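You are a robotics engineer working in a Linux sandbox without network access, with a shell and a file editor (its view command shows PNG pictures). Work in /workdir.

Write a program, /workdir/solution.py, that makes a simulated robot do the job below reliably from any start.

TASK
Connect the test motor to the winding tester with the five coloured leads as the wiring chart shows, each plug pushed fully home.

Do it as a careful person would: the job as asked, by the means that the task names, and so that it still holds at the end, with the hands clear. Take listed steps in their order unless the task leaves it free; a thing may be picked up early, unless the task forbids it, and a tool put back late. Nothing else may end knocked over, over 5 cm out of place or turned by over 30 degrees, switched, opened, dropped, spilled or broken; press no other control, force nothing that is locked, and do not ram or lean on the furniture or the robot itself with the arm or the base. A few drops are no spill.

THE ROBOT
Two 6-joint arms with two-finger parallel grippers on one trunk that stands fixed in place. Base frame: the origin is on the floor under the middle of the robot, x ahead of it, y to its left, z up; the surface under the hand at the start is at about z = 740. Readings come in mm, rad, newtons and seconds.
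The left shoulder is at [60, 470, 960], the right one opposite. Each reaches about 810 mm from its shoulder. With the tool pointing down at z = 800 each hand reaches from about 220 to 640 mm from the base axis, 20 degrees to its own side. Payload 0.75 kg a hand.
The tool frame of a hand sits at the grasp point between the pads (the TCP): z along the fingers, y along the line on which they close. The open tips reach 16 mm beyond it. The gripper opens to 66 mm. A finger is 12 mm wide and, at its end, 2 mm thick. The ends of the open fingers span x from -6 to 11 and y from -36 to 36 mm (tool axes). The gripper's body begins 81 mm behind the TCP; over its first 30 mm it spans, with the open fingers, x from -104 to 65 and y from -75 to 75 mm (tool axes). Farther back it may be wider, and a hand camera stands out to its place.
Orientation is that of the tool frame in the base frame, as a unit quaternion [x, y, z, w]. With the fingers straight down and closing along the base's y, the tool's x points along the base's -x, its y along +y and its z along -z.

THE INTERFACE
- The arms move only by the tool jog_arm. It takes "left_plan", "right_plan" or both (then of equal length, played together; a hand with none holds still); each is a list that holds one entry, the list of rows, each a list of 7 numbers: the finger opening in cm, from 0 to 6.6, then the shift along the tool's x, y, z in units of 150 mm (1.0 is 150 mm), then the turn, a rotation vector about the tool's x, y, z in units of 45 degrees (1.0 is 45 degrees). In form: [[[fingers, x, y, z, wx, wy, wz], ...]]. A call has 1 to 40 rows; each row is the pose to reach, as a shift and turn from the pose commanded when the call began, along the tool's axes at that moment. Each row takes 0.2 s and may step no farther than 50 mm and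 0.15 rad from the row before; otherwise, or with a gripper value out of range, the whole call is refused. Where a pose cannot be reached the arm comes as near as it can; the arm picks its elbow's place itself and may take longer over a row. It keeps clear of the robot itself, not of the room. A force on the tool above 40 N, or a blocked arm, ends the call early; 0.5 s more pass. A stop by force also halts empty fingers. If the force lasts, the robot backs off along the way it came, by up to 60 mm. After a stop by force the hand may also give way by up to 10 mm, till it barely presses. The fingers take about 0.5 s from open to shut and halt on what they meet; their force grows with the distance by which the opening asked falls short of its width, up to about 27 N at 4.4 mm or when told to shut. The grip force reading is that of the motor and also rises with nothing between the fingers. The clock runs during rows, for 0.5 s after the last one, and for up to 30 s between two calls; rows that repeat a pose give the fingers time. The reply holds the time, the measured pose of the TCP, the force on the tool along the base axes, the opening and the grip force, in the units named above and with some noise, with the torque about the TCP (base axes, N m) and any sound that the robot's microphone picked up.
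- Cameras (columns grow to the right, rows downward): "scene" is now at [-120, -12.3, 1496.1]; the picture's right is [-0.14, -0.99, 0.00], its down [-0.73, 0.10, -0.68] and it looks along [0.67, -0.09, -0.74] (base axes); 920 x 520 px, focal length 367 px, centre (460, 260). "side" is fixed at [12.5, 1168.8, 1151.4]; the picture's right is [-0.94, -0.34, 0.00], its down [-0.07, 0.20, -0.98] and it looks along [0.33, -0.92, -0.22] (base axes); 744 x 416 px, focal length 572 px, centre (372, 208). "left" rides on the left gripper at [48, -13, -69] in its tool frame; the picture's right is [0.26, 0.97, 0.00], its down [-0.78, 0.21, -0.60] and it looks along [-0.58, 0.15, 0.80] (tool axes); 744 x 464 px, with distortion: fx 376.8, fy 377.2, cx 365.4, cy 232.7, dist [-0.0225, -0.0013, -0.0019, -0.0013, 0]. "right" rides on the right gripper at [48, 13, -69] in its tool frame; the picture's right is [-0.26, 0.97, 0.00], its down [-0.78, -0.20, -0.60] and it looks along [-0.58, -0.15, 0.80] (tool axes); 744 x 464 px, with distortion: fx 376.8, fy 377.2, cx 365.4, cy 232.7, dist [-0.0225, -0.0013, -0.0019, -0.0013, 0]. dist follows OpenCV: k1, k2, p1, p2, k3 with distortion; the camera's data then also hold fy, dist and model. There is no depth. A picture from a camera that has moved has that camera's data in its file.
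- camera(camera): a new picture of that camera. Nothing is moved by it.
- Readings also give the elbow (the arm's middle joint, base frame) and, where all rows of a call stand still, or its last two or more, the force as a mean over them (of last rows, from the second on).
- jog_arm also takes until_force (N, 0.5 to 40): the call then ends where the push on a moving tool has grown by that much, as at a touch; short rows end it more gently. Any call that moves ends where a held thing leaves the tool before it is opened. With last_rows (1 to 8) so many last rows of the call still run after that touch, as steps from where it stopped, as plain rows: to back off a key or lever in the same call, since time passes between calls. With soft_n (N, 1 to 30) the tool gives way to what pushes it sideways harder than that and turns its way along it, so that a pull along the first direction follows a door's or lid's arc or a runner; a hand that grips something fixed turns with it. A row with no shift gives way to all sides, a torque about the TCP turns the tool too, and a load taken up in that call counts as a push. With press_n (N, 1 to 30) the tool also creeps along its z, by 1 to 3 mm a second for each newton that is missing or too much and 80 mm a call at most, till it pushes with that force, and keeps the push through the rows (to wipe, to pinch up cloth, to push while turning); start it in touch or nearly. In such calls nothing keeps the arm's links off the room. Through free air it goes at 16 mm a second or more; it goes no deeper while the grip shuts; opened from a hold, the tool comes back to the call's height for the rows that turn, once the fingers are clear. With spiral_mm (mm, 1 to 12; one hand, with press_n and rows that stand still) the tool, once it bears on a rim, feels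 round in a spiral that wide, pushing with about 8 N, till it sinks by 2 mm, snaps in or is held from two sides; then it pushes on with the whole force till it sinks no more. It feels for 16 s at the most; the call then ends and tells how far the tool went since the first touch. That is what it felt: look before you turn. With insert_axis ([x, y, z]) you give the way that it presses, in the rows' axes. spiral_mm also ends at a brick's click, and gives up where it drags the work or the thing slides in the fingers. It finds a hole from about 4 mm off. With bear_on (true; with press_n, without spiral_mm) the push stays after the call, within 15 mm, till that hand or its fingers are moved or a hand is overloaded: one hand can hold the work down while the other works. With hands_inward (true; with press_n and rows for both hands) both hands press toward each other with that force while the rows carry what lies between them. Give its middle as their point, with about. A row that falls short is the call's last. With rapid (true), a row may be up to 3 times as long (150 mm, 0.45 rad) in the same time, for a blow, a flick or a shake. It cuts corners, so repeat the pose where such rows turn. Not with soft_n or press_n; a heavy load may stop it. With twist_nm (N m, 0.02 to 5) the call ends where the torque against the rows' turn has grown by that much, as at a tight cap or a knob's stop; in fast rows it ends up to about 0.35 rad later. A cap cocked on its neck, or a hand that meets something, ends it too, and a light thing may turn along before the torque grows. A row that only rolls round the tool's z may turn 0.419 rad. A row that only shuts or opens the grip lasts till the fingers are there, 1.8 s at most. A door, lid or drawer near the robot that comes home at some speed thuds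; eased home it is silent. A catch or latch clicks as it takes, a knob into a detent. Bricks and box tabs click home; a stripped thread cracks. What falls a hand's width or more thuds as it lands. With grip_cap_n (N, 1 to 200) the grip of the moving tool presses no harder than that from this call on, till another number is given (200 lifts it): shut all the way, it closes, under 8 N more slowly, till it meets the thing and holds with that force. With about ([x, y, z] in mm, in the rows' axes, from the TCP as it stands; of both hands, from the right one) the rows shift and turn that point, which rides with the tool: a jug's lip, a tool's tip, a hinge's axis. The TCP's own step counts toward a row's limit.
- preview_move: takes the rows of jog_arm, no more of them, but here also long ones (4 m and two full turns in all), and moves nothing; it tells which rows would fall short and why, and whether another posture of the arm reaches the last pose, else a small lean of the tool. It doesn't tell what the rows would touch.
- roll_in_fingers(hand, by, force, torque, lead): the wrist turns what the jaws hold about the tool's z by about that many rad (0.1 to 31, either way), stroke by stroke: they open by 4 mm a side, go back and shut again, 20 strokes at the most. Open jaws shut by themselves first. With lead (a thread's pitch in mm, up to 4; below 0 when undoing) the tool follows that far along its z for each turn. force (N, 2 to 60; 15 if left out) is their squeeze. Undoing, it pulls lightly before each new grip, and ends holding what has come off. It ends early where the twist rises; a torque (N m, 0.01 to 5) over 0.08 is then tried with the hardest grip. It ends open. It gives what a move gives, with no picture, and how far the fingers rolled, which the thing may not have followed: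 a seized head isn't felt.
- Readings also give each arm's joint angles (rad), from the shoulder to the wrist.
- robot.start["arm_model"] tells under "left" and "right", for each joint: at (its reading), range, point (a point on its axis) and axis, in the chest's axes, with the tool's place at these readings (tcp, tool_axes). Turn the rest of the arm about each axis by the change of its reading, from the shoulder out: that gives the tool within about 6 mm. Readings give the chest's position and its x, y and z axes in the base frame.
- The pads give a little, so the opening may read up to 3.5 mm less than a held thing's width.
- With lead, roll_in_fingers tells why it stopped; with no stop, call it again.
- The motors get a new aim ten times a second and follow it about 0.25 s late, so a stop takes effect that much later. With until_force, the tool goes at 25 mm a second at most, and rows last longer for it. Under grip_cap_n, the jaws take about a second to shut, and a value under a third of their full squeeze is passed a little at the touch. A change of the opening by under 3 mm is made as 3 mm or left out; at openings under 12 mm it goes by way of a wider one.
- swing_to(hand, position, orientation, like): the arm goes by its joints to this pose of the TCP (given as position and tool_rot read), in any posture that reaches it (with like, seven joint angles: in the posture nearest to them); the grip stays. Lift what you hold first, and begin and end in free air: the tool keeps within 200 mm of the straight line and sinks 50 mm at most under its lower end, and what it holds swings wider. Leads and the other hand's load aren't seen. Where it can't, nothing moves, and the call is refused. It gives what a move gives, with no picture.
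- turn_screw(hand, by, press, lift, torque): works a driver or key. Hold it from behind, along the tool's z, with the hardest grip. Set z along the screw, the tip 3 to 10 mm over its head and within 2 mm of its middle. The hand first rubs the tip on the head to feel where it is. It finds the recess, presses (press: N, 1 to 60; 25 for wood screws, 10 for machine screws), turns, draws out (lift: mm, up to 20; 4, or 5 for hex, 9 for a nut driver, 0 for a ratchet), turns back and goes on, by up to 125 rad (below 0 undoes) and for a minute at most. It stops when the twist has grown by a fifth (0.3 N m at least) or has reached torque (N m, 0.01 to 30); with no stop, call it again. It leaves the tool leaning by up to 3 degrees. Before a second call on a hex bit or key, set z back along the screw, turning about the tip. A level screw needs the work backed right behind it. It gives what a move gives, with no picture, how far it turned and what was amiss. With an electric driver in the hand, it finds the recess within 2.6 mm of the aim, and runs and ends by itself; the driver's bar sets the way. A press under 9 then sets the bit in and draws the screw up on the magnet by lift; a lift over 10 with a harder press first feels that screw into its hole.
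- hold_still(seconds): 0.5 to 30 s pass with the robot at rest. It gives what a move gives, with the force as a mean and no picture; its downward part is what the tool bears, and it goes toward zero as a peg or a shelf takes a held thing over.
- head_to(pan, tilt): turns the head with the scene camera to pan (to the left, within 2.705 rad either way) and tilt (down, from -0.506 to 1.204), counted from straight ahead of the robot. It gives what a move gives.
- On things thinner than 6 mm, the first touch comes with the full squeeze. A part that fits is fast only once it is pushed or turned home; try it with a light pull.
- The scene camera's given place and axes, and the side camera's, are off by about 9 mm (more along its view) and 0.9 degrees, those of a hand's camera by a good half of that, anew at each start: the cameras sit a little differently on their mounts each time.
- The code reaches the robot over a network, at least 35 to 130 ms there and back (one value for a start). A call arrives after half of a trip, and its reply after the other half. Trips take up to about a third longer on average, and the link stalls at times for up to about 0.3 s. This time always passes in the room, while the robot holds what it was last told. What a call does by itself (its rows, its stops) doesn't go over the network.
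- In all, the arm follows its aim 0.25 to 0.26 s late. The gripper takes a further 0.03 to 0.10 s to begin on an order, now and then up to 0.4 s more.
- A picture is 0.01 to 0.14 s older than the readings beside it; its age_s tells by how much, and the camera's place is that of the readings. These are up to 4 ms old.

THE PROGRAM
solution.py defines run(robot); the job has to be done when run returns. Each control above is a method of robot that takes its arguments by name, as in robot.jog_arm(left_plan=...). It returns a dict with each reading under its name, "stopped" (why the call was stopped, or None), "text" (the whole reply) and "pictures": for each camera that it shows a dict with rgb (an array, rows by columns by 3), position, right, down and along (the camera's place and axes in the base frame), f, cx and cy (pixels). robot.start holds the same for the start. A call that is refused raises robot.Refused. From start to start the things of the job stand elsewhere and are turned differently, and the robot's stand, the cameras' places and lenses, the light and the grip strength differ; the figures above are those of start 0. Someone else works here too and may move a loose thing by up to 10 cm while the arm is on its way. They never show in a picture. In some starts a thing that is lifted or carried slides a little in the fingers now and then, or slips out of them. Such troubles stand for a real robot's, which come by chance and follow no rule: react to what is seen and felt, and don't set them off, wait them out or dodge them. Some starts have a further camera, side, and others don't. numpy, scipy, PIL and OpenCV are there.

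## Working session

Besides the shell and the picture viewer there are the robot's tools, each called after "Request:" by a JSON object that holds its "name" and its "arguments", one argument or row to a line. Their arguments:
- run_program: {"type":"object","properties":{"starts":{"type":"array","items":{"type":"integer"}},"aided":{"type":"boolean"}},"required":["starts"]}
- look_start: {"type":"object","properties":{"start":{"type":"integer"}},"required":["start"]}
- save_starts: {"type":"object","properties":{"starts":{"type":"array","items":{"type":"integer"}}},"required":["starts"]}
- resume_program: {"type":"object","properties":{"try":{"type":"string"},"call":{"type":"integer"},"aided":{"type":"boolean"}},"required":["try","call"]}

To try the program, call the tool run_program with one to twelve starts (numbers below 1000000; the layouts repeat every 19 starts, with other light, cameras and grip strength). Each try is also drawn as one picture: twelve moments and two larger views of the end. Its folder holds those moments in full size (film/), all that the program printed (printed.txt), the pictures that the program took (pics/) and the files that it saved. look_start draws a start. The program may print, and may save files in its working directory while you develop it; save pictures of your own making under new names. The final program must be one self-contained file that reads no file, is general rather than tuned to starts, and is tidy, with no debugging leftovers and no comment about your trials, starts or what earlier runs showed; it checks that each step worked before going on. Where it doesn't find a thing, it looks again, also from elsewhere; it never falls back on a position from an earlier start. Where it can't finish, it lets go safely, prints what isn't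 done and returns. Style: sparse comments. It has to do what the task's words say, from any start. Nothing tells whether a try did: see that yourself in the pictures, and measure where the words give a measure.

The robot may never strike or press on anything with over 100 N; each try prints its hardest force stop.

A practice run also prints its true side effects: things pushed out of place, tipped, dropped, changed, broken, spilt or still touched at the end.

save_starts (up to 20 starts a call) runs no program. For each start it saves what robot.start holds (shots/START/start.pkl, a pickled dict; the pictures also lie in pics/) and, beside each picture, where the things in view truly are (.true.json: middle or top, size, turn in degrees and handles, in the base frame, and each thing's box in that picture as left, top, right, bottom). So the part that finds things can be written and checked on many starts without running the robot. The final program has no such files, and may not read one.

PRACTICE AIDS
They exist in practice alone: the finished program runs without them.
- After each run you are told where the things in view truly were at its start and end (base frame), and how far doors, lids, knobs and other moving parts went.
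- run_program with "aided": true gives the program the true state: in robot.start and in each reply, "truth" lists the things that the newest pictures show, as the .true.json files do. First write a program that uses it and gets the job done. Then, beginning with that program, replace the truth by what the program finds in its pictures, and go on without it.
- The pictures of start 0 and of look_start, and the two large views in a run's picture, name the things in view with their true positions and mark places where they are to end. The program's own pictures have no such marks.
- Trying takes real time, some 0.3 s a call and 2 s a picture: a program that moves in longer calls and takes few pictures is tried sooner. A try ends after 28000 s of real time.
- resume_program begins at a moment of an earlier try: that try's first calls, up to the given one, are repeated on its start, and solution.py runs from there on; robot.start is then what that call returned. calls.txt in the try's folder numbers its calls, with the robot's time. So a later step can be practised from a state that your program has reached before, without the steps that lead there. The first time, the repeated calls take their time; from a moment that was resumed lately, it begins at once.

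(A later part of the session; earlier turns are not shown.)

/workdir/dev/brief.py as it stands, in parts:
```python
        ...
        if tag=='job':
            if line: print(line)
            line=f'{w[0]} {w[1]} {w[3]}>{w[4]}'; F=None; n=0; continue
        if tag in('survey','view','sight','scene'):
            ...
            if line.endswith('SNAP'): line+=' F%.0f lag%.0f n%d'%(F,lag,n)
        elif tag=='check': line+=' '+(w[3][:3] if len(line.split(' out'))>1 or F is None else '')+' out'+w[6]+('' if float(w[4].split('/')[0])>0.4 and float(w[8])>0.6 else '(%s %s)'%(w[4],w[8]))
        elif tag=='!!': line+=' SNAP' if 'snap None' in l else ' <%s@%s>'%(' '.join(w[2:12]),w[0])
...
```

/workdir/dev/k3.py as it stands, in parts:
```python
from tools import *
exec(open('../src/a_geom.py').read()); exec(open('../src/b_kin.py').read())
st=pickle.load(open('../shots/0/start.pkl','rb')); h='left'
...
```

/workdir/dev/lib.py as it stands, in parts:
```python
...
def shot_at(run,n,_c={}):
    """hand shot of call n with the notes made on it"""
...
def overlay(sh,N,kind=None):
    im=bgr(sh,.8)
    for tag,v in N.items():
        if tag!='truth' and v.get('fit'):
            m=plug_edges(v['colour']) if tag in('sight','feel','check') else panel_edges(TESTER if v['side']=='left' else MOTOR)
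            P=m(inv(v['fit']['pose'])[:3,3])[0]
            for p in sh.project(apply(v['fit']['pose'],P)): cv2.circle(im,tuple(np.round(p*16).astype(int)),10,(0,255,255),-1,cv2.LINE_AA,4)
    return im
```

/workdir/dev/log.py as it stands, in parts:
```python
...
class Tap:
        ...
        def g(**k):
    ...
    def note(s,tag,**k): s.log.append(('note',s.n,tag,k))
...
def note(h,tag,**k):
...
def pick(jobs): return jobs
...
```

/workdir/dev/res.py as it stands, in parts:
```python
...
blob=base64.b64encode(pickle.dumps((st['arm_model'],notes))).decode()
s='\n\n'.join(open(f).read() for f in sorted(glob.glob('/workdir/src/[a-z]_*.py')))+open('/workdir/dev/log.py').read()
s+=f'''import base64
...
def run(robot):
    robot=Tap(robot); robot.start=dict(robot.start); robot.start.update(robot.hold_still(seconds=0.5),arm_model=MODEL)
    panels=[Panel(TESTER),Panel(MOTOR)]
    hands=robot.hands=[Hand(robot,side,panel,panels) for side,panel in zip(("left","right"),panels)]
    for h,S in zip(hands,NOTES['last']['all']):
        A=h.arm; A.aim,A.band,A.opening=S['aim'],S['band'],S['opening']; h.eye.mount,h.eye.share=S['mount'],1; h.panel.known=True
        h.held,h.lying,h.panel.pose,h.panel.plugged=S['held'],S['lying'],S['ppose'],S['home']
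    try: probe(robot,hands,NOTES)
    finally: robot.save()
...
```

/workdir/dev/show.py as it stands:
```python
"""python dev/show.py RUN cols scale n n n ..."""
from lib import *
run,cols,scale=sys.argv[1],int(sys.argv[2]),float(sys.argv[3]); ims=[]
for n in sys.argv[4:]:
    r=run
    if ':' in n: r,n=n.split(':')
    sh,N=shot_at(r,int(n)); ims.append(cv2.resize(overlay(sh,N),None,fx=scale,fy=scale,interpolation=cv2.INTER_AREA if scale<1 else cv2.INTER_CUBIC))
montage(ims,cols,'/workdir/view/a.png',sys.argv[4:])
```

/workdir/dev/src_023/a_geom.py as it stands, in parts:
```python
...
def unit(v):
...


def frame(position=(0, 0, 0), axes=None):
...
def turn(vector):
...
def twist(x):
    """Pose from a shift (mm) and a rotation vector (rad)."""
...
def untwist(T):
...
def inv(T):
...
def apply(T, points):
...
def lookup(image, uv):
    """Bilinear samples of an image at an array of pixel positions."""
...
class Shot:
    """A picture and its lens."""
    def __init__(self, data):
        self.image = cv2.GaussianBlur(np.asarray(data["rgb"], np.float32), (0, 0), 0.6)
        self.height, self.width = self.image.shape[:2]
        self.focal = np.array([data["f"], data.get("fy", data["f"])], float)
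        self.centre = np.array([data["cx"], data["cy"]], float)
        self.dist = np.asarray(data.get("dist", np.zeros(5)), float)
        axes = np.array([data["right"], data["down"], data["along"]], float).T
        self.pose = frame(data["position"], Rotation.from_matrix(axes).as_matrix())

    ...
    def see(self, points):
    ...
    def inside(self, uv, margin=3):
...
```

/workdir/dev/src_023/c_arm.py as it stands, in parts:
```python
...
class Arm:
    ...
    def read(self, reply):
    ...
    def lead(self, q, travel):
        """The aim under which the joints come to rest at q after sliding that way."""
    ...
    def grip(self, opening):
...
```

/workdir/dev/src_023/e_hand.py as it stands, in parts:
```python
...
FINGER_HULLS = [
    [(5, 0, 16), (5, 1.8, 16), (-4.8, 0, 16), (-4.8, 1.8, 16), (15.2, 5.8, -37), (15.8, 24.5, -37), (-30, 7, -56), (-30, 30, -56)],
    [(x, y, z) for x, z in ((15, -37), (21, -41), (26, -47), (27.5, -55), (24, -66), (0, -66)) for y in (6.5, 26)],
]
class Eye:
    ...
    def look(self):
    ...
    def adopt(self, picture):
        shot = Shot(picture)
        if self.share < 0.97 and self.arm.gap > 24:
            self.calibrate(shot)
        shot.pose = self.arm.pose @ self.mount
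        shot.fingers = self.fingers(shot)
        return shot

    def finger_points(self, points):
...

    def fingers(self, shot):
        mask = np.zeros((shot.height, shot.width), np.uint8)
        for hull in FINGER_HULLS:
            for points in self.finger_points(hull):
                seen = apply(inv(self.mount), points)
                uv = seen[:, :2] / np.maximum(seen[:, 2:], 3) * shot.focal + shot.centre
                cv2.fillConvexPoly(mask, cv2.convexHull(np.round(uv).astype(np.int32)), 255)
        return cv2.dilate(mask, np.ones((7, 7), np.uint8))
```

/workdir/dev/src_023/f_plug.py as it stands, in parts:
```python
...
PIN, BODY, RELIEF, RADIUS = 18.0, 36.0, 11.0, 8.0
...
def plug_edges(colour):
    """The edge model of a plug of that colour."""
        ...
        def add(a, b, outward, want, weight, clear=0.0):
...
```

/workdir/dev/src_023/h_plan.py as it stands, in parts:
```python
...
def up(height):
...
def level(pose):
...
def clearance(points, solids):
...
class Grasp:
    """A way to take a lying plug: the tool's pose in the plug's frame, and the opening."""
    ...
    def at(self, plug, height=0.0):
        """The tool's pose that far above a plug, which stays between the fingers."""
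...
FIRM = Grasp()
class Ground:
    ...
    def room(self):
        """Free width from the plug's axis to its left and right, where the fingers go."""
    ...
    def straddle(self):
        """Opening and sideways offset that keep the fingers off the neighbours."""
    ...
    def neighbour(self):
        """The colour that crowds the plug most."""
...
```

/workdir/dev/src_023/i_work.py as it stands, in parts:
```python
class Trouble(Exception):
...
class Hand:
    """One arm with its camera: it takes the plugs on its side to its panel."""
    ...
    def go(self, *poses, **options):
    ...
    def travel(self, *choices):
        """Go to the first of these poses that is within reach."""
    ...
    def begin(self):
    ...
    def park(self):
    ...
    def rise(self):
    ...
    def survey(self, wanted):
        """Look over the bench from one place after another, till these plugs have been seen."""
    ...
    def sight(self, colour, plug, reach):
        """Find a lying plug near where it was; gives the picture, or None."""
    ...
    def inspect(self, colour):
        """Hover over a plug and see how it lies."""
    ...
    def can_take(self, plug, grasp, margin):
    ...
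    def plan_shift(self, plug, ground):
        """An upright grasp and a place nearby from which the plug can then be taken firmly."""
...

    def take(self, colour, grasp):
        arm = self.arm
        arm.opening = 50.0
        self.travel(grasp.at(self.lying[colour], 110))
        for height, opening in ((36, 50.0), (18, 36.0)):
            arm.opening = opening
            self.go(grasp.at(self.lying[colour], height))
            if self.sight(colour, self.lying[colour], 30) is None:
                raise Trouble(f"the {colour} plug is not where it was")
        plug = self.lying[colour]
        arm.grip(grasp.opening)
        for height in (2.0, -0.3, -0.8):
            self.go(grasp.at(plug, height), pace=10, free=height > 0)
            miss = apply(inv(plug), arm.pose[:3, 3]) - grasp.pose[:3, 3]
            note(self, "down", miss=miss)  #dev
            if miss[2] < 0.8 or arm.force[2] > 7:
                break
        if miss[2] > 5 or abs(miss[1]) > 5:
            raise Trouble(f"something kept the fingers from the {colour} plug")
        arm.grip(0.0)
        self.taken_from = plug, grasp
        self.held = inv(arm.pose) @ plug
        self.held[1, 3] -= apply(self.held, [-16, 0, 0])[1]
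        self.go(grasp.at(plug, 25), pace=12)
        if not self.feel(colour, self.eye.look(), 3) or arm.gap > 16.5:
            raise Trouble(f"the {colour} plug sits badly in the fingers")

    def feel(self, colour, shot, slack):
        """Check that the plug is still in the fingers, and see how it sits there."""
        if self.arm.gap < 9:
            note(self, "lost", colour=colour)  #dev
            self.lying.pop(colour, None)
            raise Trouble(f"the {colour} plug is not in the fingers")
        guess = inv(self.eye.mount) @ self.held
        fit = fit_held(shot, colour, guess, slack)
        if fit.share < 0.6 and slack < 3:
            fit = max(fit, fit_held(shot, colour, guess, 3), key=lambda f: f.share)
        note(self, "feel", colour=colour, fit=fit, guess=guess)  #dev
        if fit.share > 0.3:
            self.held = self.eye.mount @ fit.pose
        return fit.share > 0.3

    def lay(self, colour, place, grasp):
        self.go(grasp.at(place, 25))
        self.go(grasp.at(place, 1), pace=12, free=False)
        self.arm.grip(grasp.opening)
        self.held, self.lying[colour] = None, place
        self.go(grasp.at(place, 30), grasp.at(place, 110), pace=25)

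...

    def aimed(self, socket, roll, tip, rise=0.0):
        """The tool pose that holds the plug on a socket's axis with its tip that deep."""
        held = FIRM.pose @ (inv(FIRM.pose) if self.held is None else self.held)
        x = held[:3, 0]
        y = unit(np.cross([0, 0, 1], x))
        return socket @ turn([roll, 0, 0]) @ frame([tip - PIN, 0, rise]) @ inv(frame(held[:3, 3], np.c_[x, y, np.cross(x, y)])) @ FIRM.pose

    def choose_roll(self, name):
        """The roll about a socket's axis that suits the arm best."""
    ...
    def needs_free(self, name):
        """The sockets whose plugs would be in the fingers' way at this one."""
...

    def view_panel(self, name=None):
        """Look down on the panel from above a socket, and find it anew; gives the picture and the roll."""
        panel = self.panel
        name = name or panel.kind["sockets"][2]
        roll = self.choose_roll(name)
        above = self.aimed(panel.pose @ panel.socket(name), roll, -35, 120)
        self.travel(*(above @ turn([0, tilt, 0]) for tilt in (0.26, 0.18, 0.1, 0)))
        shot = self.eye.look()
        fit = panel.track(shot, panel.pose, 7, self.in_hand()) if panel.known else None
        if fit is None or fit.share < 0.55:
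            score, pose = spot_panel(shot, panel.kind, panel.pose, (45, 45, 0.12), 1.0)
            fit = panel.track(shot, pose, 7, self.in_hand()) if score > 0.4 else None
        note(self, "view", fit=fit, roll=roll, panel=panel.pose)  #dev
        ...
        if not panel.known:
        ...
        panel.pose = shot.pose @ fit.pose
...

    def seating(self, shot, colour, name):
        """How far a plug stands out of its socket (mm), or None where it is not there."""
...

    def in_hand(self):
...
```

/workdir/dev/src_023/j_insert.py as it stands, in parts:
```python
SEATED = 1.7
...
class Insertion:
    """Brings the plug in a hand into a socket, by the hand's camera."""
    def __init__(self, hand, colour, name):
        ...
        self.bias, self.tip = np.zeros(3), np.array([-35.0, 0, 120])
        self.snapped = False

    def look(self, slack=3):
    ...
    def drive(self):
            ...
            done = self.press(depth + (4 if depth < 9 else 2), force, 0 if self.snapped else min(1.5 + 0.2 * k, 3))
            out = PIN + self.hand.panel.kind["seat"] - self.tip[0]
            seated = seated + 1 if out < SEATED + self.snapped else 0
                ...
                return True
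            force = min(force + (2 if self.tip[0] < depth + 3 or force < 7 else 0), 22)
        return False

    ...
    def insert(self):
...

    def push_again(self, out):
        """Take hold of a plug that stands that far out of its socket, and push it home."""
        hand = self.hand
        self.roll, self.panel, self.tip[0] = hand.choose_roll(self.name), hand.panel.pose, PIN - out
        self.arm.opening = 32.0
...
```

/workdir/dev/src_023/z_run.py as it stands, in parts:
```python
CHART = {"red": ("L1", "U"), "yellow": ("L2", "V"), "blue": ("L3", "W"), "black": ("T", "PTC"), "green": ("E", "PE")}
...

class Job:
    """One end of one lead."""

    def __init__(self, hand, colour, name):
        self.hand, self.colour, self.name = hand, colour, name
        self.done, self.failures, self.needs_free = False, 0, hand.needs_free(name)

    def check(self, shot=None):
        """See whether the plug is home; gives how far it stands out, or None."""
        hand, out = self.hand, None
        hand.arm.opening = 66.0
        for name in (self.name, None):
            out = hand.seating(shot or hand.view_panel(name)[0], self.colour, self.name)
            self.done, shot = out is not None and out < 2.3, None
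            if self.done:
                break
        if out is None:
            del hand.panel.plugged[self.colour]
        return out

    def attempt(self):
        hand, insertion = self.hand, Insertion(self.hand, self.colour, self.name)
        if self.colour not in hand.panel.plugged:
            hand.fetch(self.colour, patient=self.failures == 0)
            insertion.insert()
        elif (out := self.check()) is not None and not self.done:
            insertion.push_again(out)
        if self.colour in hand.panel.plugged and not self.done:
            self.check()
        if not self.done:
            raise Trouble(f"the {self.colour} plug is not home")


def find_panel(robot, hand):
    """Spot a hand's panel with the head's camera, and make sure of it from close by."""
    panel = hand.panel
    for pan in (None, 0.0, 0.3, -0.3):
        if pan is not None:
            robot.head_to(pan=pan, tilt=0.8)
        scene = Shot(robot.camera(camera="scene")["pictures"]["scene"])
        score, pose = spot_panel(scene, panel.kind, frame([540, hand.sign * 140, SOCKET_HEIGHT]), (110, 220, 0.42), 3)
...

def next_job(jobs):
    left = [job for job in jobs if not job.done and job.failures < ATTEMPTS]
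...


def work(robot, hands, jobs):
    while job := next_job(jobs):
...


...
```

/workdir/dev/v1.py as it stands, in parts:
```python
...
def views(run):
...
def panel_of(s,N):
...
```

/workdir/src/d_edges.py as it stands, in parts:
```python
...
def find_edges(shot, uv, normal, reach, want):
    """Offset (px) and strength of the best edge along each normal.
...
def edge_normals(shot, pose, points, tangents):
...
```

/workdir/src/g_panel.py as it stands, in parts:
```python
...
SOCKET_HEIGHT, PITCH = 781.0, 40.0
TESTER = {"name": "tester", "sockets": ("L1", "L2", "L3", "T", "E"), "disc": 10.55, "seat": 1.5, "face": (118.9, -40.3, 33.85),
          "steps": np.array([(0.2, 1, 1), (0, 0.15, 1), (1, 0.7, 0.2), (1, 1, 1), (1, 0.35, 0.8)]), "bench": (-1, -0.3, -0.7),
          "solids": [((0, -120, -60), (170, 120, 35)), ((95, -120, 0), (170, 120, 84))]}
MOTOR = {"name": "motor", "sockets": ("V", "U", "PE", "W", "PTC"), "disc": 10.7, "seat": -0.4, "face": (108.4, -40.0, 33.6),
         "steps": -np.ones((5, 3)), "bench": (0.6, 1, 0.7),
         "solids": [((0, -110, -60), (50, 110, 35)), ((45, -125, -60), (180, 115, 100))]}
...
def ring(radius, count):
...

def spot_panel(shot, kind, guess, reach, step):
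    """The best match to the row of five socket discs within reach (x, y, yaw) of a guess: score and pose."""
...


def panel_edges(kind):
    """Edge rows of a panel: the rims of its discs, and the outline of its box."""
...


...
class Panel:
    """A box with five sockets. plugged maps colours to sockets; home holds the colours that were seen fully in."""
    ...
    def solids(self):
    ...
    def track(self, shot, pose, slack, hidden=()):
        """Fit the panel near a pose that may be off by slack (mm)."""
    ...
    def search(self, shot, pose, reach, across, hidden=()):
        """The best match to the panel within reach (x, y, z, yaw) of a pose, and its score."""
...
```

```bash
cd /workdir/dev && awk '$1>=94 && $1<=160' ../runs/023_start4/notes.txt | grep -v down | cut -c1-130;  python show.py 023_start4 3 0.62 96 101 107 113 124 130 023_start1:234 023_start1:245 023_start1:251
```

```text
94 r job black PTC set()
96 r sight black score 0.89 plug [ 494. -336.  747.] -84 0.71/105
96 r ground [22. 22.] gap_to 0.00
96 r shift plug [ 492. -341.  747.] -89 place [ 507. -332.  747.] -30 grasp [-17.  -3.  12.] -2
99 r sight black score 0.93 plug [ 492. -341.  747.] -89 0.62/76
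101 r sight black score 0.86 plug [ 495. -340.  745.] -89 0.64/78
107 r feel black 0.80/72 [1.  0.2 5. ] [-15. -25.  -3.] gap 14.0
113 r sight black score 0.90 plug [ 507. -332.  747.] -30 0.88/129
113 r ground [22. 22.] gap_to 0.93
113 r shift plug [ 509. -352.  746.] -51 place [ 514. -347.  746.] -30 grasp [-17.  -3.  12.] -2
116 r sight black score 0.89 plug [ 509. -352.  746.] -51 0.85/103
118 r sight black score 0.85 plug [ 511. -350.  745.] -51 0.84/102
124 r feel black 0.81/71 [0.5 0.1 4.8] [-14. -24.  -3.] gap 14.0
130 r sight black score 0.91 plug [ 514. -347.  746.] -30 0.94/138
130 r ground [22. 22.] gap_to 0.16
130 r shift plug [ 514. -362.  746.] -47 place [ 519. -355.  746.] -20 grasp [-17.   0.  10.] 0
133 r sight black score 0.74 plug [ 514. -362.  746.] -47 0.82/120
135 r sight black score 0.73 plug [ 516. -360.  747.] -47 0.78/115
140 r feel black 0.60/62 [-1.3  0.4  6.1] [  3. -26.   1.] gap 14.6
146 r sight black score 0.87 plug [ 519. -355.  746.] -20 0.90/133
146 r ground [22. 22.] gap_to 0.00
146 r shift plug [ 520. -378.  746.] -46 place [ 523. -375.  746.] -30 grasp [-17.   0.  10.] 0
149 r sight black score 0.70 plug [ 520. -378.  746.] -46 0.86/127
151 r sight black score 0.65 plug [ 521. -375.  748.] -45 0.81/118
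156 r feel black 0.63/65 [-1.4 -0.2  6. ] [  0. -27.  -2.] gap 14.6
160 r trouble the black plug could not be laid clear
```

View /workdir/view/a.png

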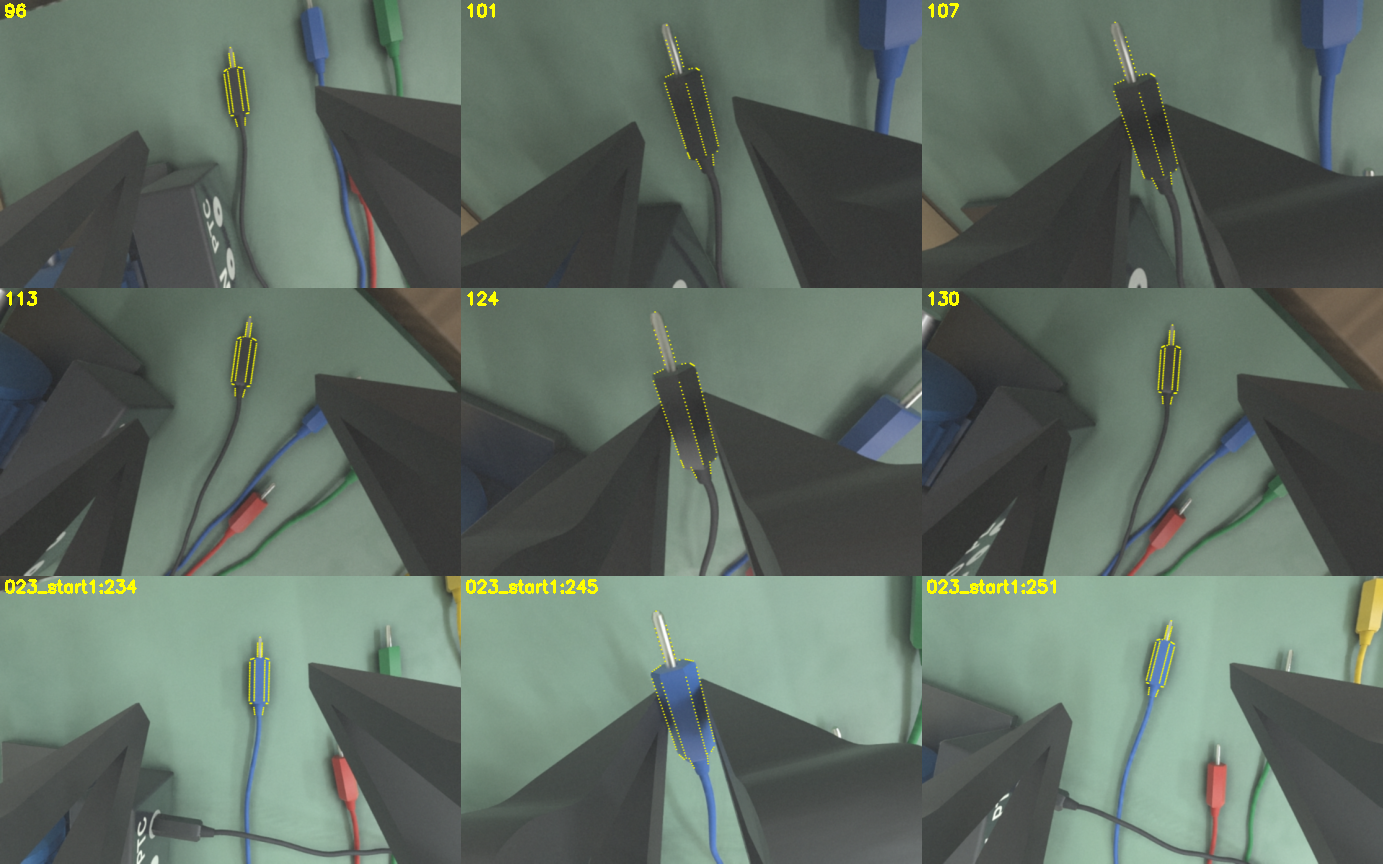

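```bash
cd /workdir && python - <<'E'
def sub(p,a,b,n=1):
    p='/workdir/src/'+p; s=open(p).read(); assert s.count(a)>=1,(p,a); open(p,'w').write(s.replace(a,b,n))
def cut(p,a,b,new):
    p='/workdir/src/'+p; s=open(p).read(); i=s.index(a); j=s.index(b,i) if b else len(s); open(p,'w').write(s[:i]+new+s[j:])
cut('g_panel.py','def spot_panel(','def panel_edges(','')
sub('a_geom.py','''        self.focal =''','''        self.fingers = np.zeros((self.height, self.width), np.uint8)
        self.focal =''')
sub('e_hand.py','''        shot.fingers = self.fingers(shot)
''','''        self.mask_fingers(shot)
''')
cut('e_hand.py','    def fingers(',None,'''    def mask_fingers(self, shot):
        for hull in FINGER_HULLS:
            for points in self.finger_points(hull):
                seen = apply(inv(self.mount), points)
                uv = seen[:, :2] / np.maximum(seen[:, 2:], 3) * shot.focal + shot.centre
                cv2.fillConvexPoly(shot.fingers, cv2.convexHull(np.round(uv).astype(np.int32)), 255)
        shot.fingers = cv2.dilate(shot.fingers, np.ones((7, 7), np.uint8))
''')
open('/workdir/src/g_panel.py','a').write('''
    def vacant(self, shot, name):
        """Whether the lower rim of a socket shows, which a plug would hide."""
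        rim = ring(self.kind["disc"], 40)[27:33]
        uv, normal = edge_normals(shot, inv(shot.pose) @ self.pose @ self.socket(name), rim, unit(np.cross([1, 0, 0], rim)))
        want = np.tile(self.kind["steps"][self.kind["sockets"].index(name)], (len(rim), 1))
        offset, strength = find_edges(shot, uv, normal, 3, want)
        return ((np.abs(offset) < 1.5) & (strength > 0.25)).sum() >= 5
''')
cut('i_work.py','    def take(self','    def feel(','''    def lower(self, plug, grasp):
        """Sink till the fingertips are at the bench; gives how far the tool stays off the grasp."""
        for height in (6.0, 2.0, -0.3, -0.8):
            self.go(grasp.at(plug, height), pace=10, free=height > 3)
            miss = apply(inv(plug), self.arm.pose[:3, 3]) - grasp.pose[:3, 3]
            note(self, "down", miss=miss)  #dev
            if miss[2] < 0.8 or self.arm.force[2] > 7 + max(height, 0):
                break
        return miss

    def take(self, colour, grasp):
        self.arm.opening = 50.0
        self.travel(grasp.at(self.lying[colour], 110))
        for height, opening in ((36, 50.0), (18, 36.0)):
            self.arm.opening = opening
            self.go(grasp.at(self.lying[colour], height))
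            if self.sight(colour, self.lying[colour], 30) is None:
                raise Trouble(f"the {colour} plug is not where it was")
        self.arm.grip(grasp.opening)
        miss = self.lower(self.lying[colour], grasp)
        if miss[2] > 5 or abs(miss[1]) > 5:
            raise Trouble(f"something kept the fingers from the {colour} plug")
        self.pinch(colour, grasp)

    def pinch(self, colour, grasp):
        """Shut the fingers on a plug and lift it."""
        arm, plug = self.arm, self.lying[colour]
        self.taken_from = up((arm.pose - grasp.at(plug))[2, 3]) @ plug, grasp
        arm.grip(0.0)
        self.held = inv(arm.pose) @ plug
        self.held[1, 3] -= apply(self.held, [-16, 0, 0])[1]
        self.go(grasp.at(plug, 25), pace=12)
        if not self.feel(colour, self.eye.look(), 3) or arm.gap > 16.5:
            raise Trouble(f"the {colour} plug sits badly in the fingers")

''')
cut('i_work.py','    def lay(self','    def aimed(','''    def lay(self, colour, place, opening):
        """Set the held plug down there and loosen the fingers."""
        origin, grasp = self.taken_from
        place = up((origin - place)[2, 3]) @ place
        self.go(grasp.at(place, 25))
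        self.lower(place, grasp)
        self.lying[colour] = level(self.arm.pose @ (inv(grasp.pose) if self.held is None else self.held))
        self.arm.grip(opening)
        self.held = None

    def regrip(self, colour, grasp):
        """Lean over to the firm grasp with the plug loosely between the fingers, so that its lead cannot swing it back."""
        caged = Grasp(self.arm.opening)
        plug = self.lying[colour] = up((self.arm.pose @ inv(grasp.pose) - self.lying[colour])[2, 3] - 1) @ self.lying[colour]
        start = self.arm.pose
        change = untwist(inv(start) @ caged.at(plug, 2))
        for share in (0.33, 0.67, 1):
            self.go(start @ twist(share * change), pace=10, free=False)
        if self.sight(colour, plug, 20) is None:
            raise Trouble(f"the {colour} plug is not where it was laid")
        self.lower(self.lying[colour], caged)
        self.pinch(colour, caged)

    def put_back(self, colour):
        """Lay whatever the fingers hold where it came from, and lift the hand."""
        if self.arm.opening == 0 and self.arm.gap > 1.5:
            plug, grasp = self.taken_from
            if np.linalg.norm(self.arm.pose[:3, 3] - grasp.at(plug, 25)[:3, 3]) > 40:
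                self.rise()
                self.travel(grasp.at(plug, 120), grasp.at(plug, 100))
            self.lay(colour, plug, grasp.opening)
        self.held = None
        self.arm.grip(max(self.arm.opening, 24))
        self.rise()

    def fetch(self, colour, patient):
        """Take a plug firmly; one that lies awkwardly is first carried to a better place."""
        for shifts in range(3):
            plug, ground = self.inspect(colour)
            grasp, crowded = Grasp(*ground.straddle()), min(ground.room()) < 13
            note(self, "ground", room=ground.room(), gap_to=clearance(apply(plug, grasp.points), self.solids()))  #dev
            if patient and crowded and ground.neighbour() not in self.panel.plugged:
                raise Trouble(f"the {ground.neighbour()} lead is in the way of the {colour} plug")
            if (shifts or not crowded) and self.can_take(plug, grasp, 6):
                self.take(colour, grasp)
            else:
                grasp, place = self.plan_shift(plug, ground)
                note(self, "shift", plug=plug, place=place, grasp=grasp.pose)  #dev
                self.take(colour, grasp)
                self.lay(colour, place, 22.0)
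                if grasp.pose[0, 0] < 0:
                    self.rise()
                    continue
                self.regrip(colour, grasp)
            return self.go(FIRM.at(self.taken_from[0] @ frame([-25, 0, 0]), 135))
        raise Trouble(f"the {colour} plug could not be laid clear")

''')
cut('i_work.py','    def view_panel(','    def seating(','''    def view_panel(self, name):
        """Look down on the panel from above a socket, and find it anew; gives the picture and the roll."""
        panel = self.panel
        for _ in range(3):
            roll, socket = self.choose_roll(name), panel.pose @ panel.socket(name)
            above = self.aimed(socket, roll, -35, 120)

            def off_row(pose):
                return abs(unit(apply(inv(pose @ self.eye.mount), socket[:3, 3]))[1] + 0.36)

            self.travel(*sorted((above @ turn([0, tilt, 0]) for tilt in np.arange(0, 0.33, 0.04)), key=off_row))
            shot = self.eye.look()
            pose, _ = panel.search(shot, panel.pose, (60, 60, 10, 0.12), 3, self.in_hand())
            fit = panel.track(shot, pose, 7, self.in_hand())
            note(self, "view", fit=fit, roll=roll, panel=panel.pose)  #dev
            panel.known = fit.share > 0.45 and fit.count > 100
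            if not panel.known:
                break
            moved = np.linalg.norm((shot.pose @ fit.pose - panel.pose)[:2, 3])
            panel.pose = shot.pose @ fit.pose
            if moved < 15 and fit.share > 0.55:
                return shot, roll
        panel.known = False
        raise Trouble(f"the {panel.name} is not where it was")

''')
cut('z_run.py','class Job:','def next_job(','''class Job:
    """One end of one lead."""

    def __init__(self, hand, colour, name):
        self.hand, self.panel, self.colour, self.name = hand, hand.panel, colour, name
        self.failures, self.needs_free = 0, hand.needs_free(name)
        self.out, self.snapped = None, False

    @property
    def done(self):
        return self.colour in self.panel.home

    def check(self):
        """See whether the plug is home, from two places if need be."""
        hand, panel = self.hand, self.panel
        hand.arm.opening = 66.0
        panel.home.discard(self.colour)
        for name in (self.name, panel.kind["sockets"][1 if self.name == panel.kind["sockets"][2] else 2]):
            shot, _ = hand.view_panel(name)
            seen = hand.seating(shot, self.colour, self.name)
            if seen is None and panel.vacant(shot, self.name):
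                del panel.plugged[self.colour]
                raise Trouble(f"the {self.colour} plug is out of its socket")
            self.out = self.out if seen is None else seen
            if self.out < (3.5 if self.snapped else 2.3):
                return panel.home.add(self.colour)
        raise Trouble(f"the {self.colour} plug stands out by {self.out:.0f} mm")

    def attempt(self):
        insertion = Insertion(self.hand, self.colour, self.name)
        if self.colour not in self.panel.plugged:
            self.hand.fetch(self.colour, patient=self.failures == 0)
            insertion.insert()
        else:
            try:
                return self.check()
            except Trouble:
                if self.colour not in self.panel.plugged or not self.panel.known:
                    raise
            insertion.push_again(self.out)
        self.out, self.snapped = insertion.out, insertion.snapped
        self.check()


def find_panel(robot, hand):
    """Spot a hand's panel with the head's camera, and make sure of it from close by."""
    panel = hand.panel
    for pan in (None, 0.0, 0.3, -0.3):
        if pan is not None:
            robot.head_to(pan=pan, tilt=0.8)
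        scene = Shot(robot.camera(camera="scene")["pictures"]["scene"])
        pose, score = panel.search(scene, frame([540, hand.sign * 140, SOCKET_HEIGHT]), (130, 240, 0, 0.42), 1.5)
        note(hand, "scene", score=score, plug=pose)  #dev
        if score > 0.15:
            panel.pose = pose
            try:
                hand.view_panel(panel.kind["sockets"][2])
            except Trouble as trouble:
                print(trouble)
            hand.park()
        if panel.known:
            return
    raise Trouble(f"the {panel.name} cannot be found")


''')
cut('z_run.py','def work(',None,'''def recover(robot, job):
    """Lay down what the hand holds and get it clear."""
    for tries in range(4):
        try:
            if tries > 1:
                job.hand.arm.grip(30.0)
            job.hand.put_back(job.colour)
            return job.hand.park()
        except (Trouble, robot.Refused) as trouble:
            print(f"{job.name}: {trouble}")
    raise Trouble("an arm cannot get clear")


def carry_out(robot, job, step, park=True):
    note(job.hand, "job", colour=job.colour, name=job.name, needs=job.needs_free)  #dev
    if not job.panel.known:
        find_panel(robot, job.hand)
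    try:
        step()
        if park:
            job.hand.park()
    except (Trouble, robot.Refused) as trouble:
        print(f"{job.name}: {trouble}")
        note(job.hand, "trouble", why=str(trouble))  #dev
        job.failures += 1
        recover(robot, job)


def prepare(robot, hands):
    """Find the boxes and the plugs; gives the jobs, the farthest lead first."""
    for hand in hands:
        hand.begin()
        hand.eye.look()
    for hand in hands:
        find_panel(robot, hand)
    for hand in hands:
        hand.survey(list(CHART))
        hand.park()
    order = sorted(CHART, key=lambda c: -sum(h.lying[c][0, 3] if c in h.lying else 0 for h in hands))
    return [Job(hand, colour, name) for colour in order for hand, name in zip(hands, CHART[colour])]


def work(robot, hands, jobs):
    while job := next_job(jobs):
        carry_out(robot, job, job.attempt)
        if next_job(jobs) is None:
            for hand in hands:
                for job in jobs:
                    if job.hand is hand and job.done:
                        carry_out(robot, job, job.check, park=False)
                hand.park()


def run(robot):
    robot = Tap(robot)  #dev
    panels = [Panel(TESTER), Panel(MOTOR)]
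    hands = [Hand(robot, side, panel, panels) for side, panel in zip(("left", "right"), panels)]
    robot.hands = hands  #dev
    try:
        jobs = prepare(robot, hands)
        jobs = pick(jobs)  #dev
        work(robot, hands, jobs)
    except (Trouble, robot.Refused) as trouble:
        print(f"Giving up: {trouble}")
    missing = [f"{colour} to {panel.name} {name}" for colour, names in CHART.items()
               for panel, name in zip(panels, names) if colour not in panel.home]
    print("Not done: " + ", ".join(missing) if missing else "All ten plugs are home.")
''')
sub('j_insert.py','''        self.snapped = False
''','''        self.snapped, self.out = False, PIN
''')
cut('j_insert.py','''            out = PIN + self.hand''','''            force = min(force''','''            self.out = PIN + self.hand.panel.kind["seat"] - self.tip[0]
            if self.out < -5:
                break
            seated = seated + 1 if self.out < SEATED + self.snapped else 0
            if seated > 1 or seated and self.snapped and (self.out < 0.7 or not done):
                return True
''')
E
cat > dev/v3.py <<'E'
from v1 import *
for run in sys.argv[1:]:
    res={True:[],False:[]}; outs=[]
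    for n in views(run):
        sh,N=shot_at(run,n); s=N['view']; P=panel_of(s,N)
        pose,score=P.search(sh,s['panel'],(48,48,10,0.12),3,in_hand(s)); g=P.track(sh,pose,7,in_hand(s)); P.pose=sh.pose@g.pose
        if 'check' in N:
            class H: panel=P
            c=N['check']['colour']; o=Hand.seating(H,sh,c,P.plugged[c]); outs.append('%s%s %s'%(s['side'][0],c[:3],None if o is None else round(o,1)))
        if s['held'] is None:
          for name in P.kind['sockets']:
            uv=sh.see((P.pose@P.socket(name))[:3,3]-[0,0,10])
            if sh.inside(uv) and lookup(sh.fingers,uv[None])[0]==0: 
                v=P.vacant(sh,name); pl=name in P.plugged.values(); res[pl].append(v)
                if v==pl: print('wrong',n,name,pl)
    print(run,'plugged->vacant',sum(res[True]),len(res[True]),'empty->vacant',sum(res[False]),len(res[False]),outs)
E
cd dev && python v3.py 023_start0 023_start1 023_start4
```

```text
023_start0 plugged->vacant 0 40 empty->vacant 29 29 ['lbla 1.5', 'rbla 0.2', 'lblu -0.4', 'rblu 0.4', 'lred -0.5', 'rred 0.4', 'lgre -0.9', 'rgre 0.3', 'lyel -0.4', 'ryel 0.2', 'lyel -0.4']
023_start1 plugged->vacant 0 42 empty->vacant 31 31 ['lbla -0.4', 'rbla -0.3', 'lblu -0.8', 'lred -0.4', 'rred 0.2', 'lgre -0.5', 'rgre 0.1', 'lyel -0.4', 'ryel 0.0', 'rblu 0.0', 'lyel -0.4', 'ryel 0.1']
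023_start4 plugged->vacant 0 50 empty->vacant 34 34 ['lbla 1.5', 'lblu -0.7', 'rblu 0.2', 'lred -0.6', 'rred 0.2', 'lgre -0.6', 'rgre 0.3', 'lyel -0.4', 'ryel 0.1']
```

```bash
cd /workdir && cat > dev/ed.py <<'E'
def sub(p,a,b,n=1):
    p='/workdir/src/'+p; s=open(p).read(); assert s.count(a)>=1,(p,a); open(p,'w').write(s.replace(a,b,n))
def cut(p,a,b,new):
    p='/workdir/src/'+p; s=open(p).read(); i=s.index(a); j=s.index(b,i) if b else len(s); open(p,'w').write(s[:i]+new+s[j:])
E
cd dev && python - <<'E'
from ed import *
cut('z_run.py','class Job:','def find_panel(','''class Job:
    """One end of one lead."""

    def __init__(self, hand, colour, name):
        self.hand, self.panel, self.colour, self.name = hand, hand.panel, colour, name
        self.failures, self.needs_free, self.insertion = 0, hand.needs_free(name), None

    @property
    def done(self):
        return self.colour in self.panel.home

    def seen_home(self):
        """See whether the plug is home, from two places if need be."""
        hand, panel, insertion = self.hand, self.panel, self.insertion
        hand.arm.opening = 66.0
        panel.home.discard(self.colour)
        for name in (self.name, panel.kind["sockets"][1 if self.name == panel.kind["sockets"][2] else 2]):
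            shot, _ = hand.view_panel(name)
            out = hand.seating(shot, self.colour, self.name)
            if out is not None:
                insertion.out = out
            elif panel.vacant(shot, self.name):
                del panel.plugged[self.colour]
                raise Trouble(f"the {self.colour} plug is out of its socket")
            if insertion.out < (3.5 if insertion.snapped else 2.3):
                panel.home.add(self.colour)
                break
        return self.done

    def check(self):
        if not self.seen_home():
            raise Trouble(f"the {self.colour} plug stands out by {self.insertion.out:.0f} mm")

    def attempt(self):
        if self.colour not in self.panel.plugged:
            self.hand.fetch(self.colour, patient=self.failures == 0)
            self.insertion = Insertion(self.hand, self.colour, self.name)
            self.insertion.insert()
        elif self.seen_home():
            return
        else:
            self.insertion.push_again()
        self.check()


''')
sub('j_insert.py','''    def push_again(self, out):
        """Take hold of a plug that stands that far out of its socket, and push it home."""
        hand = self.hand
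''','''    def push_again(self):
        """Take hold of a plug that stands out of its socket, and push it home."""
        hand, out, self.snapped = self.hand, self.out, False
''')
E
sed -i "s/h.held,h.lying,h.panel.pose,h.panel.plugged=S\['held'\],S\['lying'\],S\['ppose'\],S\['home'\]/h.held,h.lying,h.panel.pose,h.panel.plugged=S['held'],S['lying'],S['ppose'],S['home']; h.panel.home=set(S['home'])/" res.py
python - <<'E'
s=open('/workdir/dev/lib.py').read()
s=s.replace("""m=plug_edges(v['colour']) if tag in('sight','feel','check') else panel_edges(TESTER if v['side']=='left' else MOTOR)""","""Pn=Panel(TESTER if v['side']=='left' else MOTOR); Pn.plugged=v['home']; m=plug_edges(v['colour']) if tag in('sight','feel','check') else Pn.edges""")
open('/workdir/dev/lib.py','w').write(s)
s=open('/workdir/dev/brief.py').read()
s=s.replace("""            if line: print(line)
            line=f'{w[0]} {w[1]} {w[3]}>{w[4]}'; F=None; n=0; continue""","""            if line: print(line,end='; ' if len(line)<32 else '\\n')
            line=f'{w[0]} {w[1]} {w[3]}>{w[4]}'; F=None; n=0; continue""")
s=s.replace("""line+=' '+(w[3][:3] if len(line.split(' out'))>1 or F is None else '')+' out'+w[6]""","""line+=' out'+w[6]""")
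open('/workdir/dev/brief.py','w').write(s)
E
cd .. && python build.py dev
```

```text
(no output)
```

Request:
{"name": "run_program", "arguments": {
  "starts": [2,4,6,9]
}}

```text
start 2: the program ran to its end; ended at 1001 s after 989 calls; force stops 0; side effects: none; picture: runs/024_start2/film.png
truly, at the start (base frame, mm): red test lead middle [362.0, 147.0, 743.0]; red plug middle [343.0, 467.0, 747.0], turned 3.0 degrees; red plug middle [382.0, -173.0, 747.0], turned 3.0 degrees; yellow test lead middle [257.0, -1.0, 743.0]; yellow plug middle [257.0, 320.0, 747.0], turned 0.0 degrees; yellow plug middle [257.0, -321.0, 747.0], turned 0.0 degrees; blue test lead middle [437.0, 100.0, 743.0]; blue plug middle [429.0, 420.0, 747.0], turned 1.0 degrees; blue plug middle [445.0, -220.0, 747.0], turned 1.0 degrees; black test lead middle [483.0, 5.0, 743.0]; black plug middle [500.0, 325.0, 747.0], turned -3.0 degrees; black plug middle [466.0, -315.0, 747.0], turned -3.0 degrees; green test lead middle [317.0, 110.0, 743.0]; green plug middle [306.0, 430.0, 747.0], turned 2.0 degrees; green plug middle [329.0, -210.0, 747.0], turned 2.0 degrees; winding tester middle [637.0, 184.0, 802.0], turned -85.0 degrees
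truly, at the end (base frame, mm): red test lead middle [381.0, 92.0, 756.0]; red plug middle [531.0, 255.0, 782.0], turned -85.0 degrees; red plug middle [530.0, -92.0, 782.0], turned 83.0 degrees; yellow test lead middle [287.0, 65.0, 745.0]; yellow plug middle [252.0, 318.0, 747.0], turned -27.0 degrees; yellow plug middle [535.0, -52.0, 782.0], turned 83.0 degrees; blue test lead middle [381.0, 16.0, 755.0]; blue plug middle [538.0, 176.0, 782.0], turned -85.0 degrees; blue plug middle [520.0, -171.0, 782.0], turned 83.0 degrees; black test lead middle [422.0, -30.0, 747.0]; black plug middle [483.0, 250.0, 747.0], turned -22.0 degrees; black plug middle [521.0, -135.0, 747.0], turned -169.0 degrees; green test lead middle [351.0, 100.0, 752.0]; green plug middle [301.0, 409.0, 747.0], turned 4.0 degrees; green plug middle [525.0, -131.0, 782.0], turned 83.0 degrees; varnish pot middle [390.0, -625.0, 767.0], turned -90.0 degrees
T: the black plug is not where it was
PTC: the black plug is not where it was laid
E: the green plug did not go into E
L2: something kept the fingers from the yellow plug
T: the black plug is not where it was
PTC: a place is out of reach
E: something kept the fingers from the green plug
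L2: something kept the fingers from the yellow plug
T: the black plug is not where it was
PTC: a place is out of reach
E: something kept the fingers from the green plug
L2: something kept the fingers from the yellow plug
T: the black plug cannot be found
PTC: a place is out of reach
E: the green plug is not where it was
L2: the yellow plug cannot be found
T: the black plug cannot be found
PTC: a place is out of reach
E: the green plug cannot be found
L2: the yellow plug cannot be found
T: the black plug cannot be found
PTC: a place is out of reach
E: the green plug cannot be found
L2: the yellow plug cannot be found
L3: the tester is not where it was
the tester is not where it was
the tester is not where it was
the tester is not where it was
the tester is not where it was
Giving up: the tester cannot be found
Not done: yellow to tester L2, blue to tester L3, black to tester T, black to motor PTC, green to tester E

start 4: the program ran to its end; ended at 696 s after 621 calls; force stops 0; side effects: none; picture: runs/024_start4/film.png
truly, at the start (base frame, mm): red test lead middle [382.0, 65.0, 743.0]; red plug middle [356.0, 384.0, 747.0], turned 5.0 degrees; red plug middle [409.0, -255.0, 747.0], turned 5.0 degrees; yellow test lead middle [281.0, -55.0, 743.0]; yellow plug middle [282.0, 266.0, 747.0], turned 0.0 degrees; yellow plug middle [279.0, -375.0, 747.0], turned 0.0 degrees; blue test lead middle [419.0, -41.0, 743.0]; blue plug middle [408.0, 279.0, 747.0], turned 2.0 degrees; blue plug middle [429.0, -361.0, 747.0], turned 2.0 degrees; black test lead middle [482.0, -9.0, 743.0]; black plug middle [460.0, 310.0, 747.0], turned 4.0 degrees; black plug middle [503.0, -329.0, 747.0], turned 4.0 degrees; green test lead middle [360.0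, -44.0, 743.0]; green plug middle [345.0, 276.0, 747.0], turned 3.0 degrees; green plug middle [376.0, -364.0, 747.0], turned 3.0 degrees; test motor middle [599.0, -152.0, 810.0], turned -85.0 degrees
truly, at the end (base frame, mm): red test lead middle [372.0, 54.0, 755.0]; red plug middle [535.0, 236.0, 782.0], turned -91.0 degrees; red plug middle [492.0, -122.0, 782.0], turned 95.0 degrees; yellow test lead middle [355.0, 54.0, 756.0]; yellow plug middle [535.0, 196.0, 782.0], turned -91.0 degrees; yellow plug middle [488.0, -82.0, 782.0], turned 95.0 degrees; blue test lead middle [376.0, -29.0, 755.0]; blue plug middle [534.0, 156.0, 782.0], turned -91.0 degrees; blue plug middle [499.0, -201.0, 782.0], turned 95.0 degrees; black test lead middle [382.0, -73.0, 754.0]; black plug middle [534.0, 116.0, 782.0], turned -91.0 degrees; black plug middle [502.0, -241.0, 782.0], turned 95.0 degrees; green test lead middle [356.0, -27.0, 757.0]; green plug middle [533.0, 76.0, 782.0], turned -91.0 degrees; green plug middle [495.0, -161.0, 782.0], turned 95.0 degrees; thumb nut middle [355.0, 500.0, 747.0], turned -90.0 degrees
PTC: the black plug is not where it was laid
PTC: the black plug is not where it was laid
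All ten plugs are home.

start 6: the program ran to its end; ended at 849 s after 779 calls; force stops 0; side effects: wt yellow lead a on the floor; wt yellow lead b on the floor; picture: runs/024_start6/film.png
truly, at the start (base frame, mm): red test lead middle [393.0, 68.0, 743.0]; red plug middle [411.0, 388.0, 747.0], turned -5.0 degrees; red plug middle [379.0, -252.0, 747.0], turned -3.0 degrees; yellow test lead middle [287.0, -50.0, 743.0]; yellow plug middle [225.0, 260.0, 747.0], turned 24.0 degrees; yellow plug middle [292.0, -370.0, 747.0], turned -3.0 degrees; blue test lead middle [419.0, -40.0, 743.0]; blue plug middle [481.0, 272.0, 748.0], turned -21.0 degrees; blue plug middle [416.0, -360.0, 747.0], turned 1.0 degrees; black test lead middle [478.0, -39.0, 743.0]; black plug middle [458.0, 281.0, 747.0], turned 4.0 degrees; black plug middle [497.0, -359.0, 747.0], turned 3.0 degrees; green test lead middle [320.0, 41.0, 743.0]; green plug middle [306.0, 359.0, 747.0], turned 2.0 degrees; green plug middle [332.0, -277.0, 747.0], turned 3.0 degrees; test motor middle [642.0, -159.0, 810.0], turned -84.0 degrees
truly, at the end (base frame, mm): red test lead middle [393.0, 24.0, 755.0]; red plug middle [531.0, 219.0, 782.0], turned -96.0 degrees; red plug middle [534.0, -130.0, 782.0], turned 96.0 degrees; yellow test lead middle [113.0, -393.0, 39.0]; yellow plug middle [276.0, -634.0, 7.0], turned -128.0 degrees; yellow plug middle [44.0, -171.0, 56.0], turned -126.0 degrees; blue test lead middle [388.0, -32.0, 755.0]; blue plug middle [524.0, 139.0, 782.0], turned -95.0 degrees; blue plug middle [541.0, -210.0, 782.0], turned 96.0 degrees; black test lead middle [424.0, -91.0, 747.0]; black plug middle [481.0, 195.0, 747.0], turned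 -5.0 degrees; black plug middle [546.0, -250.0, 782.0], turned 96.0 degrees; green test lead middle [367.0, -51.0, 756.0]; green plug middle [517.0, 59.0, 782.0], turned -95.0 degrees; green plug middle [538.0, -170.0, 782.0], turned 96.0 degrees; thumb nut middle [355.0, 500.0, 747.0], turned -90.0 degrees
T: the black plug is not where it was
PTC: the black plug is not where it was laid
L3: the black lead is in the way of the blue plug
L2: the yellow plug cannot be found
V: the yellow plug cannot be found
T: the black plug is not where it was
L3: the blue plug has slid in the fingers
L2: the yellow plug cannot be found
V: the yellow plug cannot be found
T: the black plug is not where it was laid
L2: the yellow plug cannot be found
V: the yellow plug cannot be found
T: the black plug is not in the fingers
L2: the yellow plug cannot be found
V: the yellow plug cannot be found
T: the black plug is not where it was
L2: the yellow plug cannot be found
V: the yellow plug cannot be found
T: the black plug is not where it was
L2: the yellow plug cannot be found
V: the yellow plug cannot be found
Not done: yellow to tester L2, yellow to motor V, black to tester T

start 9: the program ran to its end; ended at 658 s after 618 calls; force stops 0; side effects: none; picture: runs/024_start9/film.png
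truly, at the start (base frame, mm): red test lead middle [380.0, 67.0, 743.0]; red plug middle [377.0, 387.0, 747.0], turned 0.0 degrees; red plug middle [401.0, -253.0, 749.0], turned 9.0 degrees; yellow test lead middle [279.0, -29.0, 743.0]; yellow plug middle [297.0, 291.0, 747.0], turned -3.0 degrees; yellow plug middle [261.0, -349.0, 747.0], turned -3.0 degrees; blue test lead middle [413.0, -66.0, 743.0]; blue plug middle [411.0, 254.0, 747.0], turned 0.0 degrees; blue plug middle [415.0, -387.0, 747.0], turned 0.0 degrees; black test lead middle [481.0, -48.0, 743.0]; black plug middle [473.0, 272.0, 747.0], turned 1.0 degrees; black plug middle [489.0, -369.0, 747.0], turned 1.0 degrees; green test lead middle [362.0, -62.0, 743.0]; green plug middle [355.0, 258.0, 747.0], turned 1.0 degrees; green plug middle [370.0, -383.0, 747.0], turned 2.0 degrees; test motor middle [631.0, -120.0, 810.0], turned -87.0 degrees
truly, at the end (base frame, mm): red test lead middle [385.0, 49.0, 757.0]; red plug middle [531.0, 240.0, 782.0], turned -96.0 degrees; red plug middle [524.0, -85.0, 782.0], turned 93.0 degrees; yellow test lead middle [366.0, 65.0, 757.0]; yellow plug middle [527.0, 200.0, 782.0], turned -96.0 degrees; yellow plug middle [522.0, -45.0, 782.0], turned 93.0 degrees; blue test lead middle [378.0, -12.0, 757.0]; blue plug middle [522.0, 160.0, 782.0], turned -96.0 degrees; blue plug middle [528.0, -165.0, 782.0], turned 93.0 degrees; black test lead middle [390.0, -8.0, 755.0]; black plug middle [518.0, 120.0, 782.0], turned -96.0 degrees; black plug middle [530.0, -205.0, 782.0], turned 93.0 degrees; green test lead middle [380.0, -38.0, 756.0]; green plug middle [514.0, 81.0, 782.0], turned -96.0 degrees; green plug middle [526.0, -125.0, 782.0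], turned 93.0 degrees; thumb nut middle [355.0, 500.0, 747.0], turned -90.0 degrees
T: the black plug is not where it was
T: the black plug is not where it was laid
All ten plugs are home.
```

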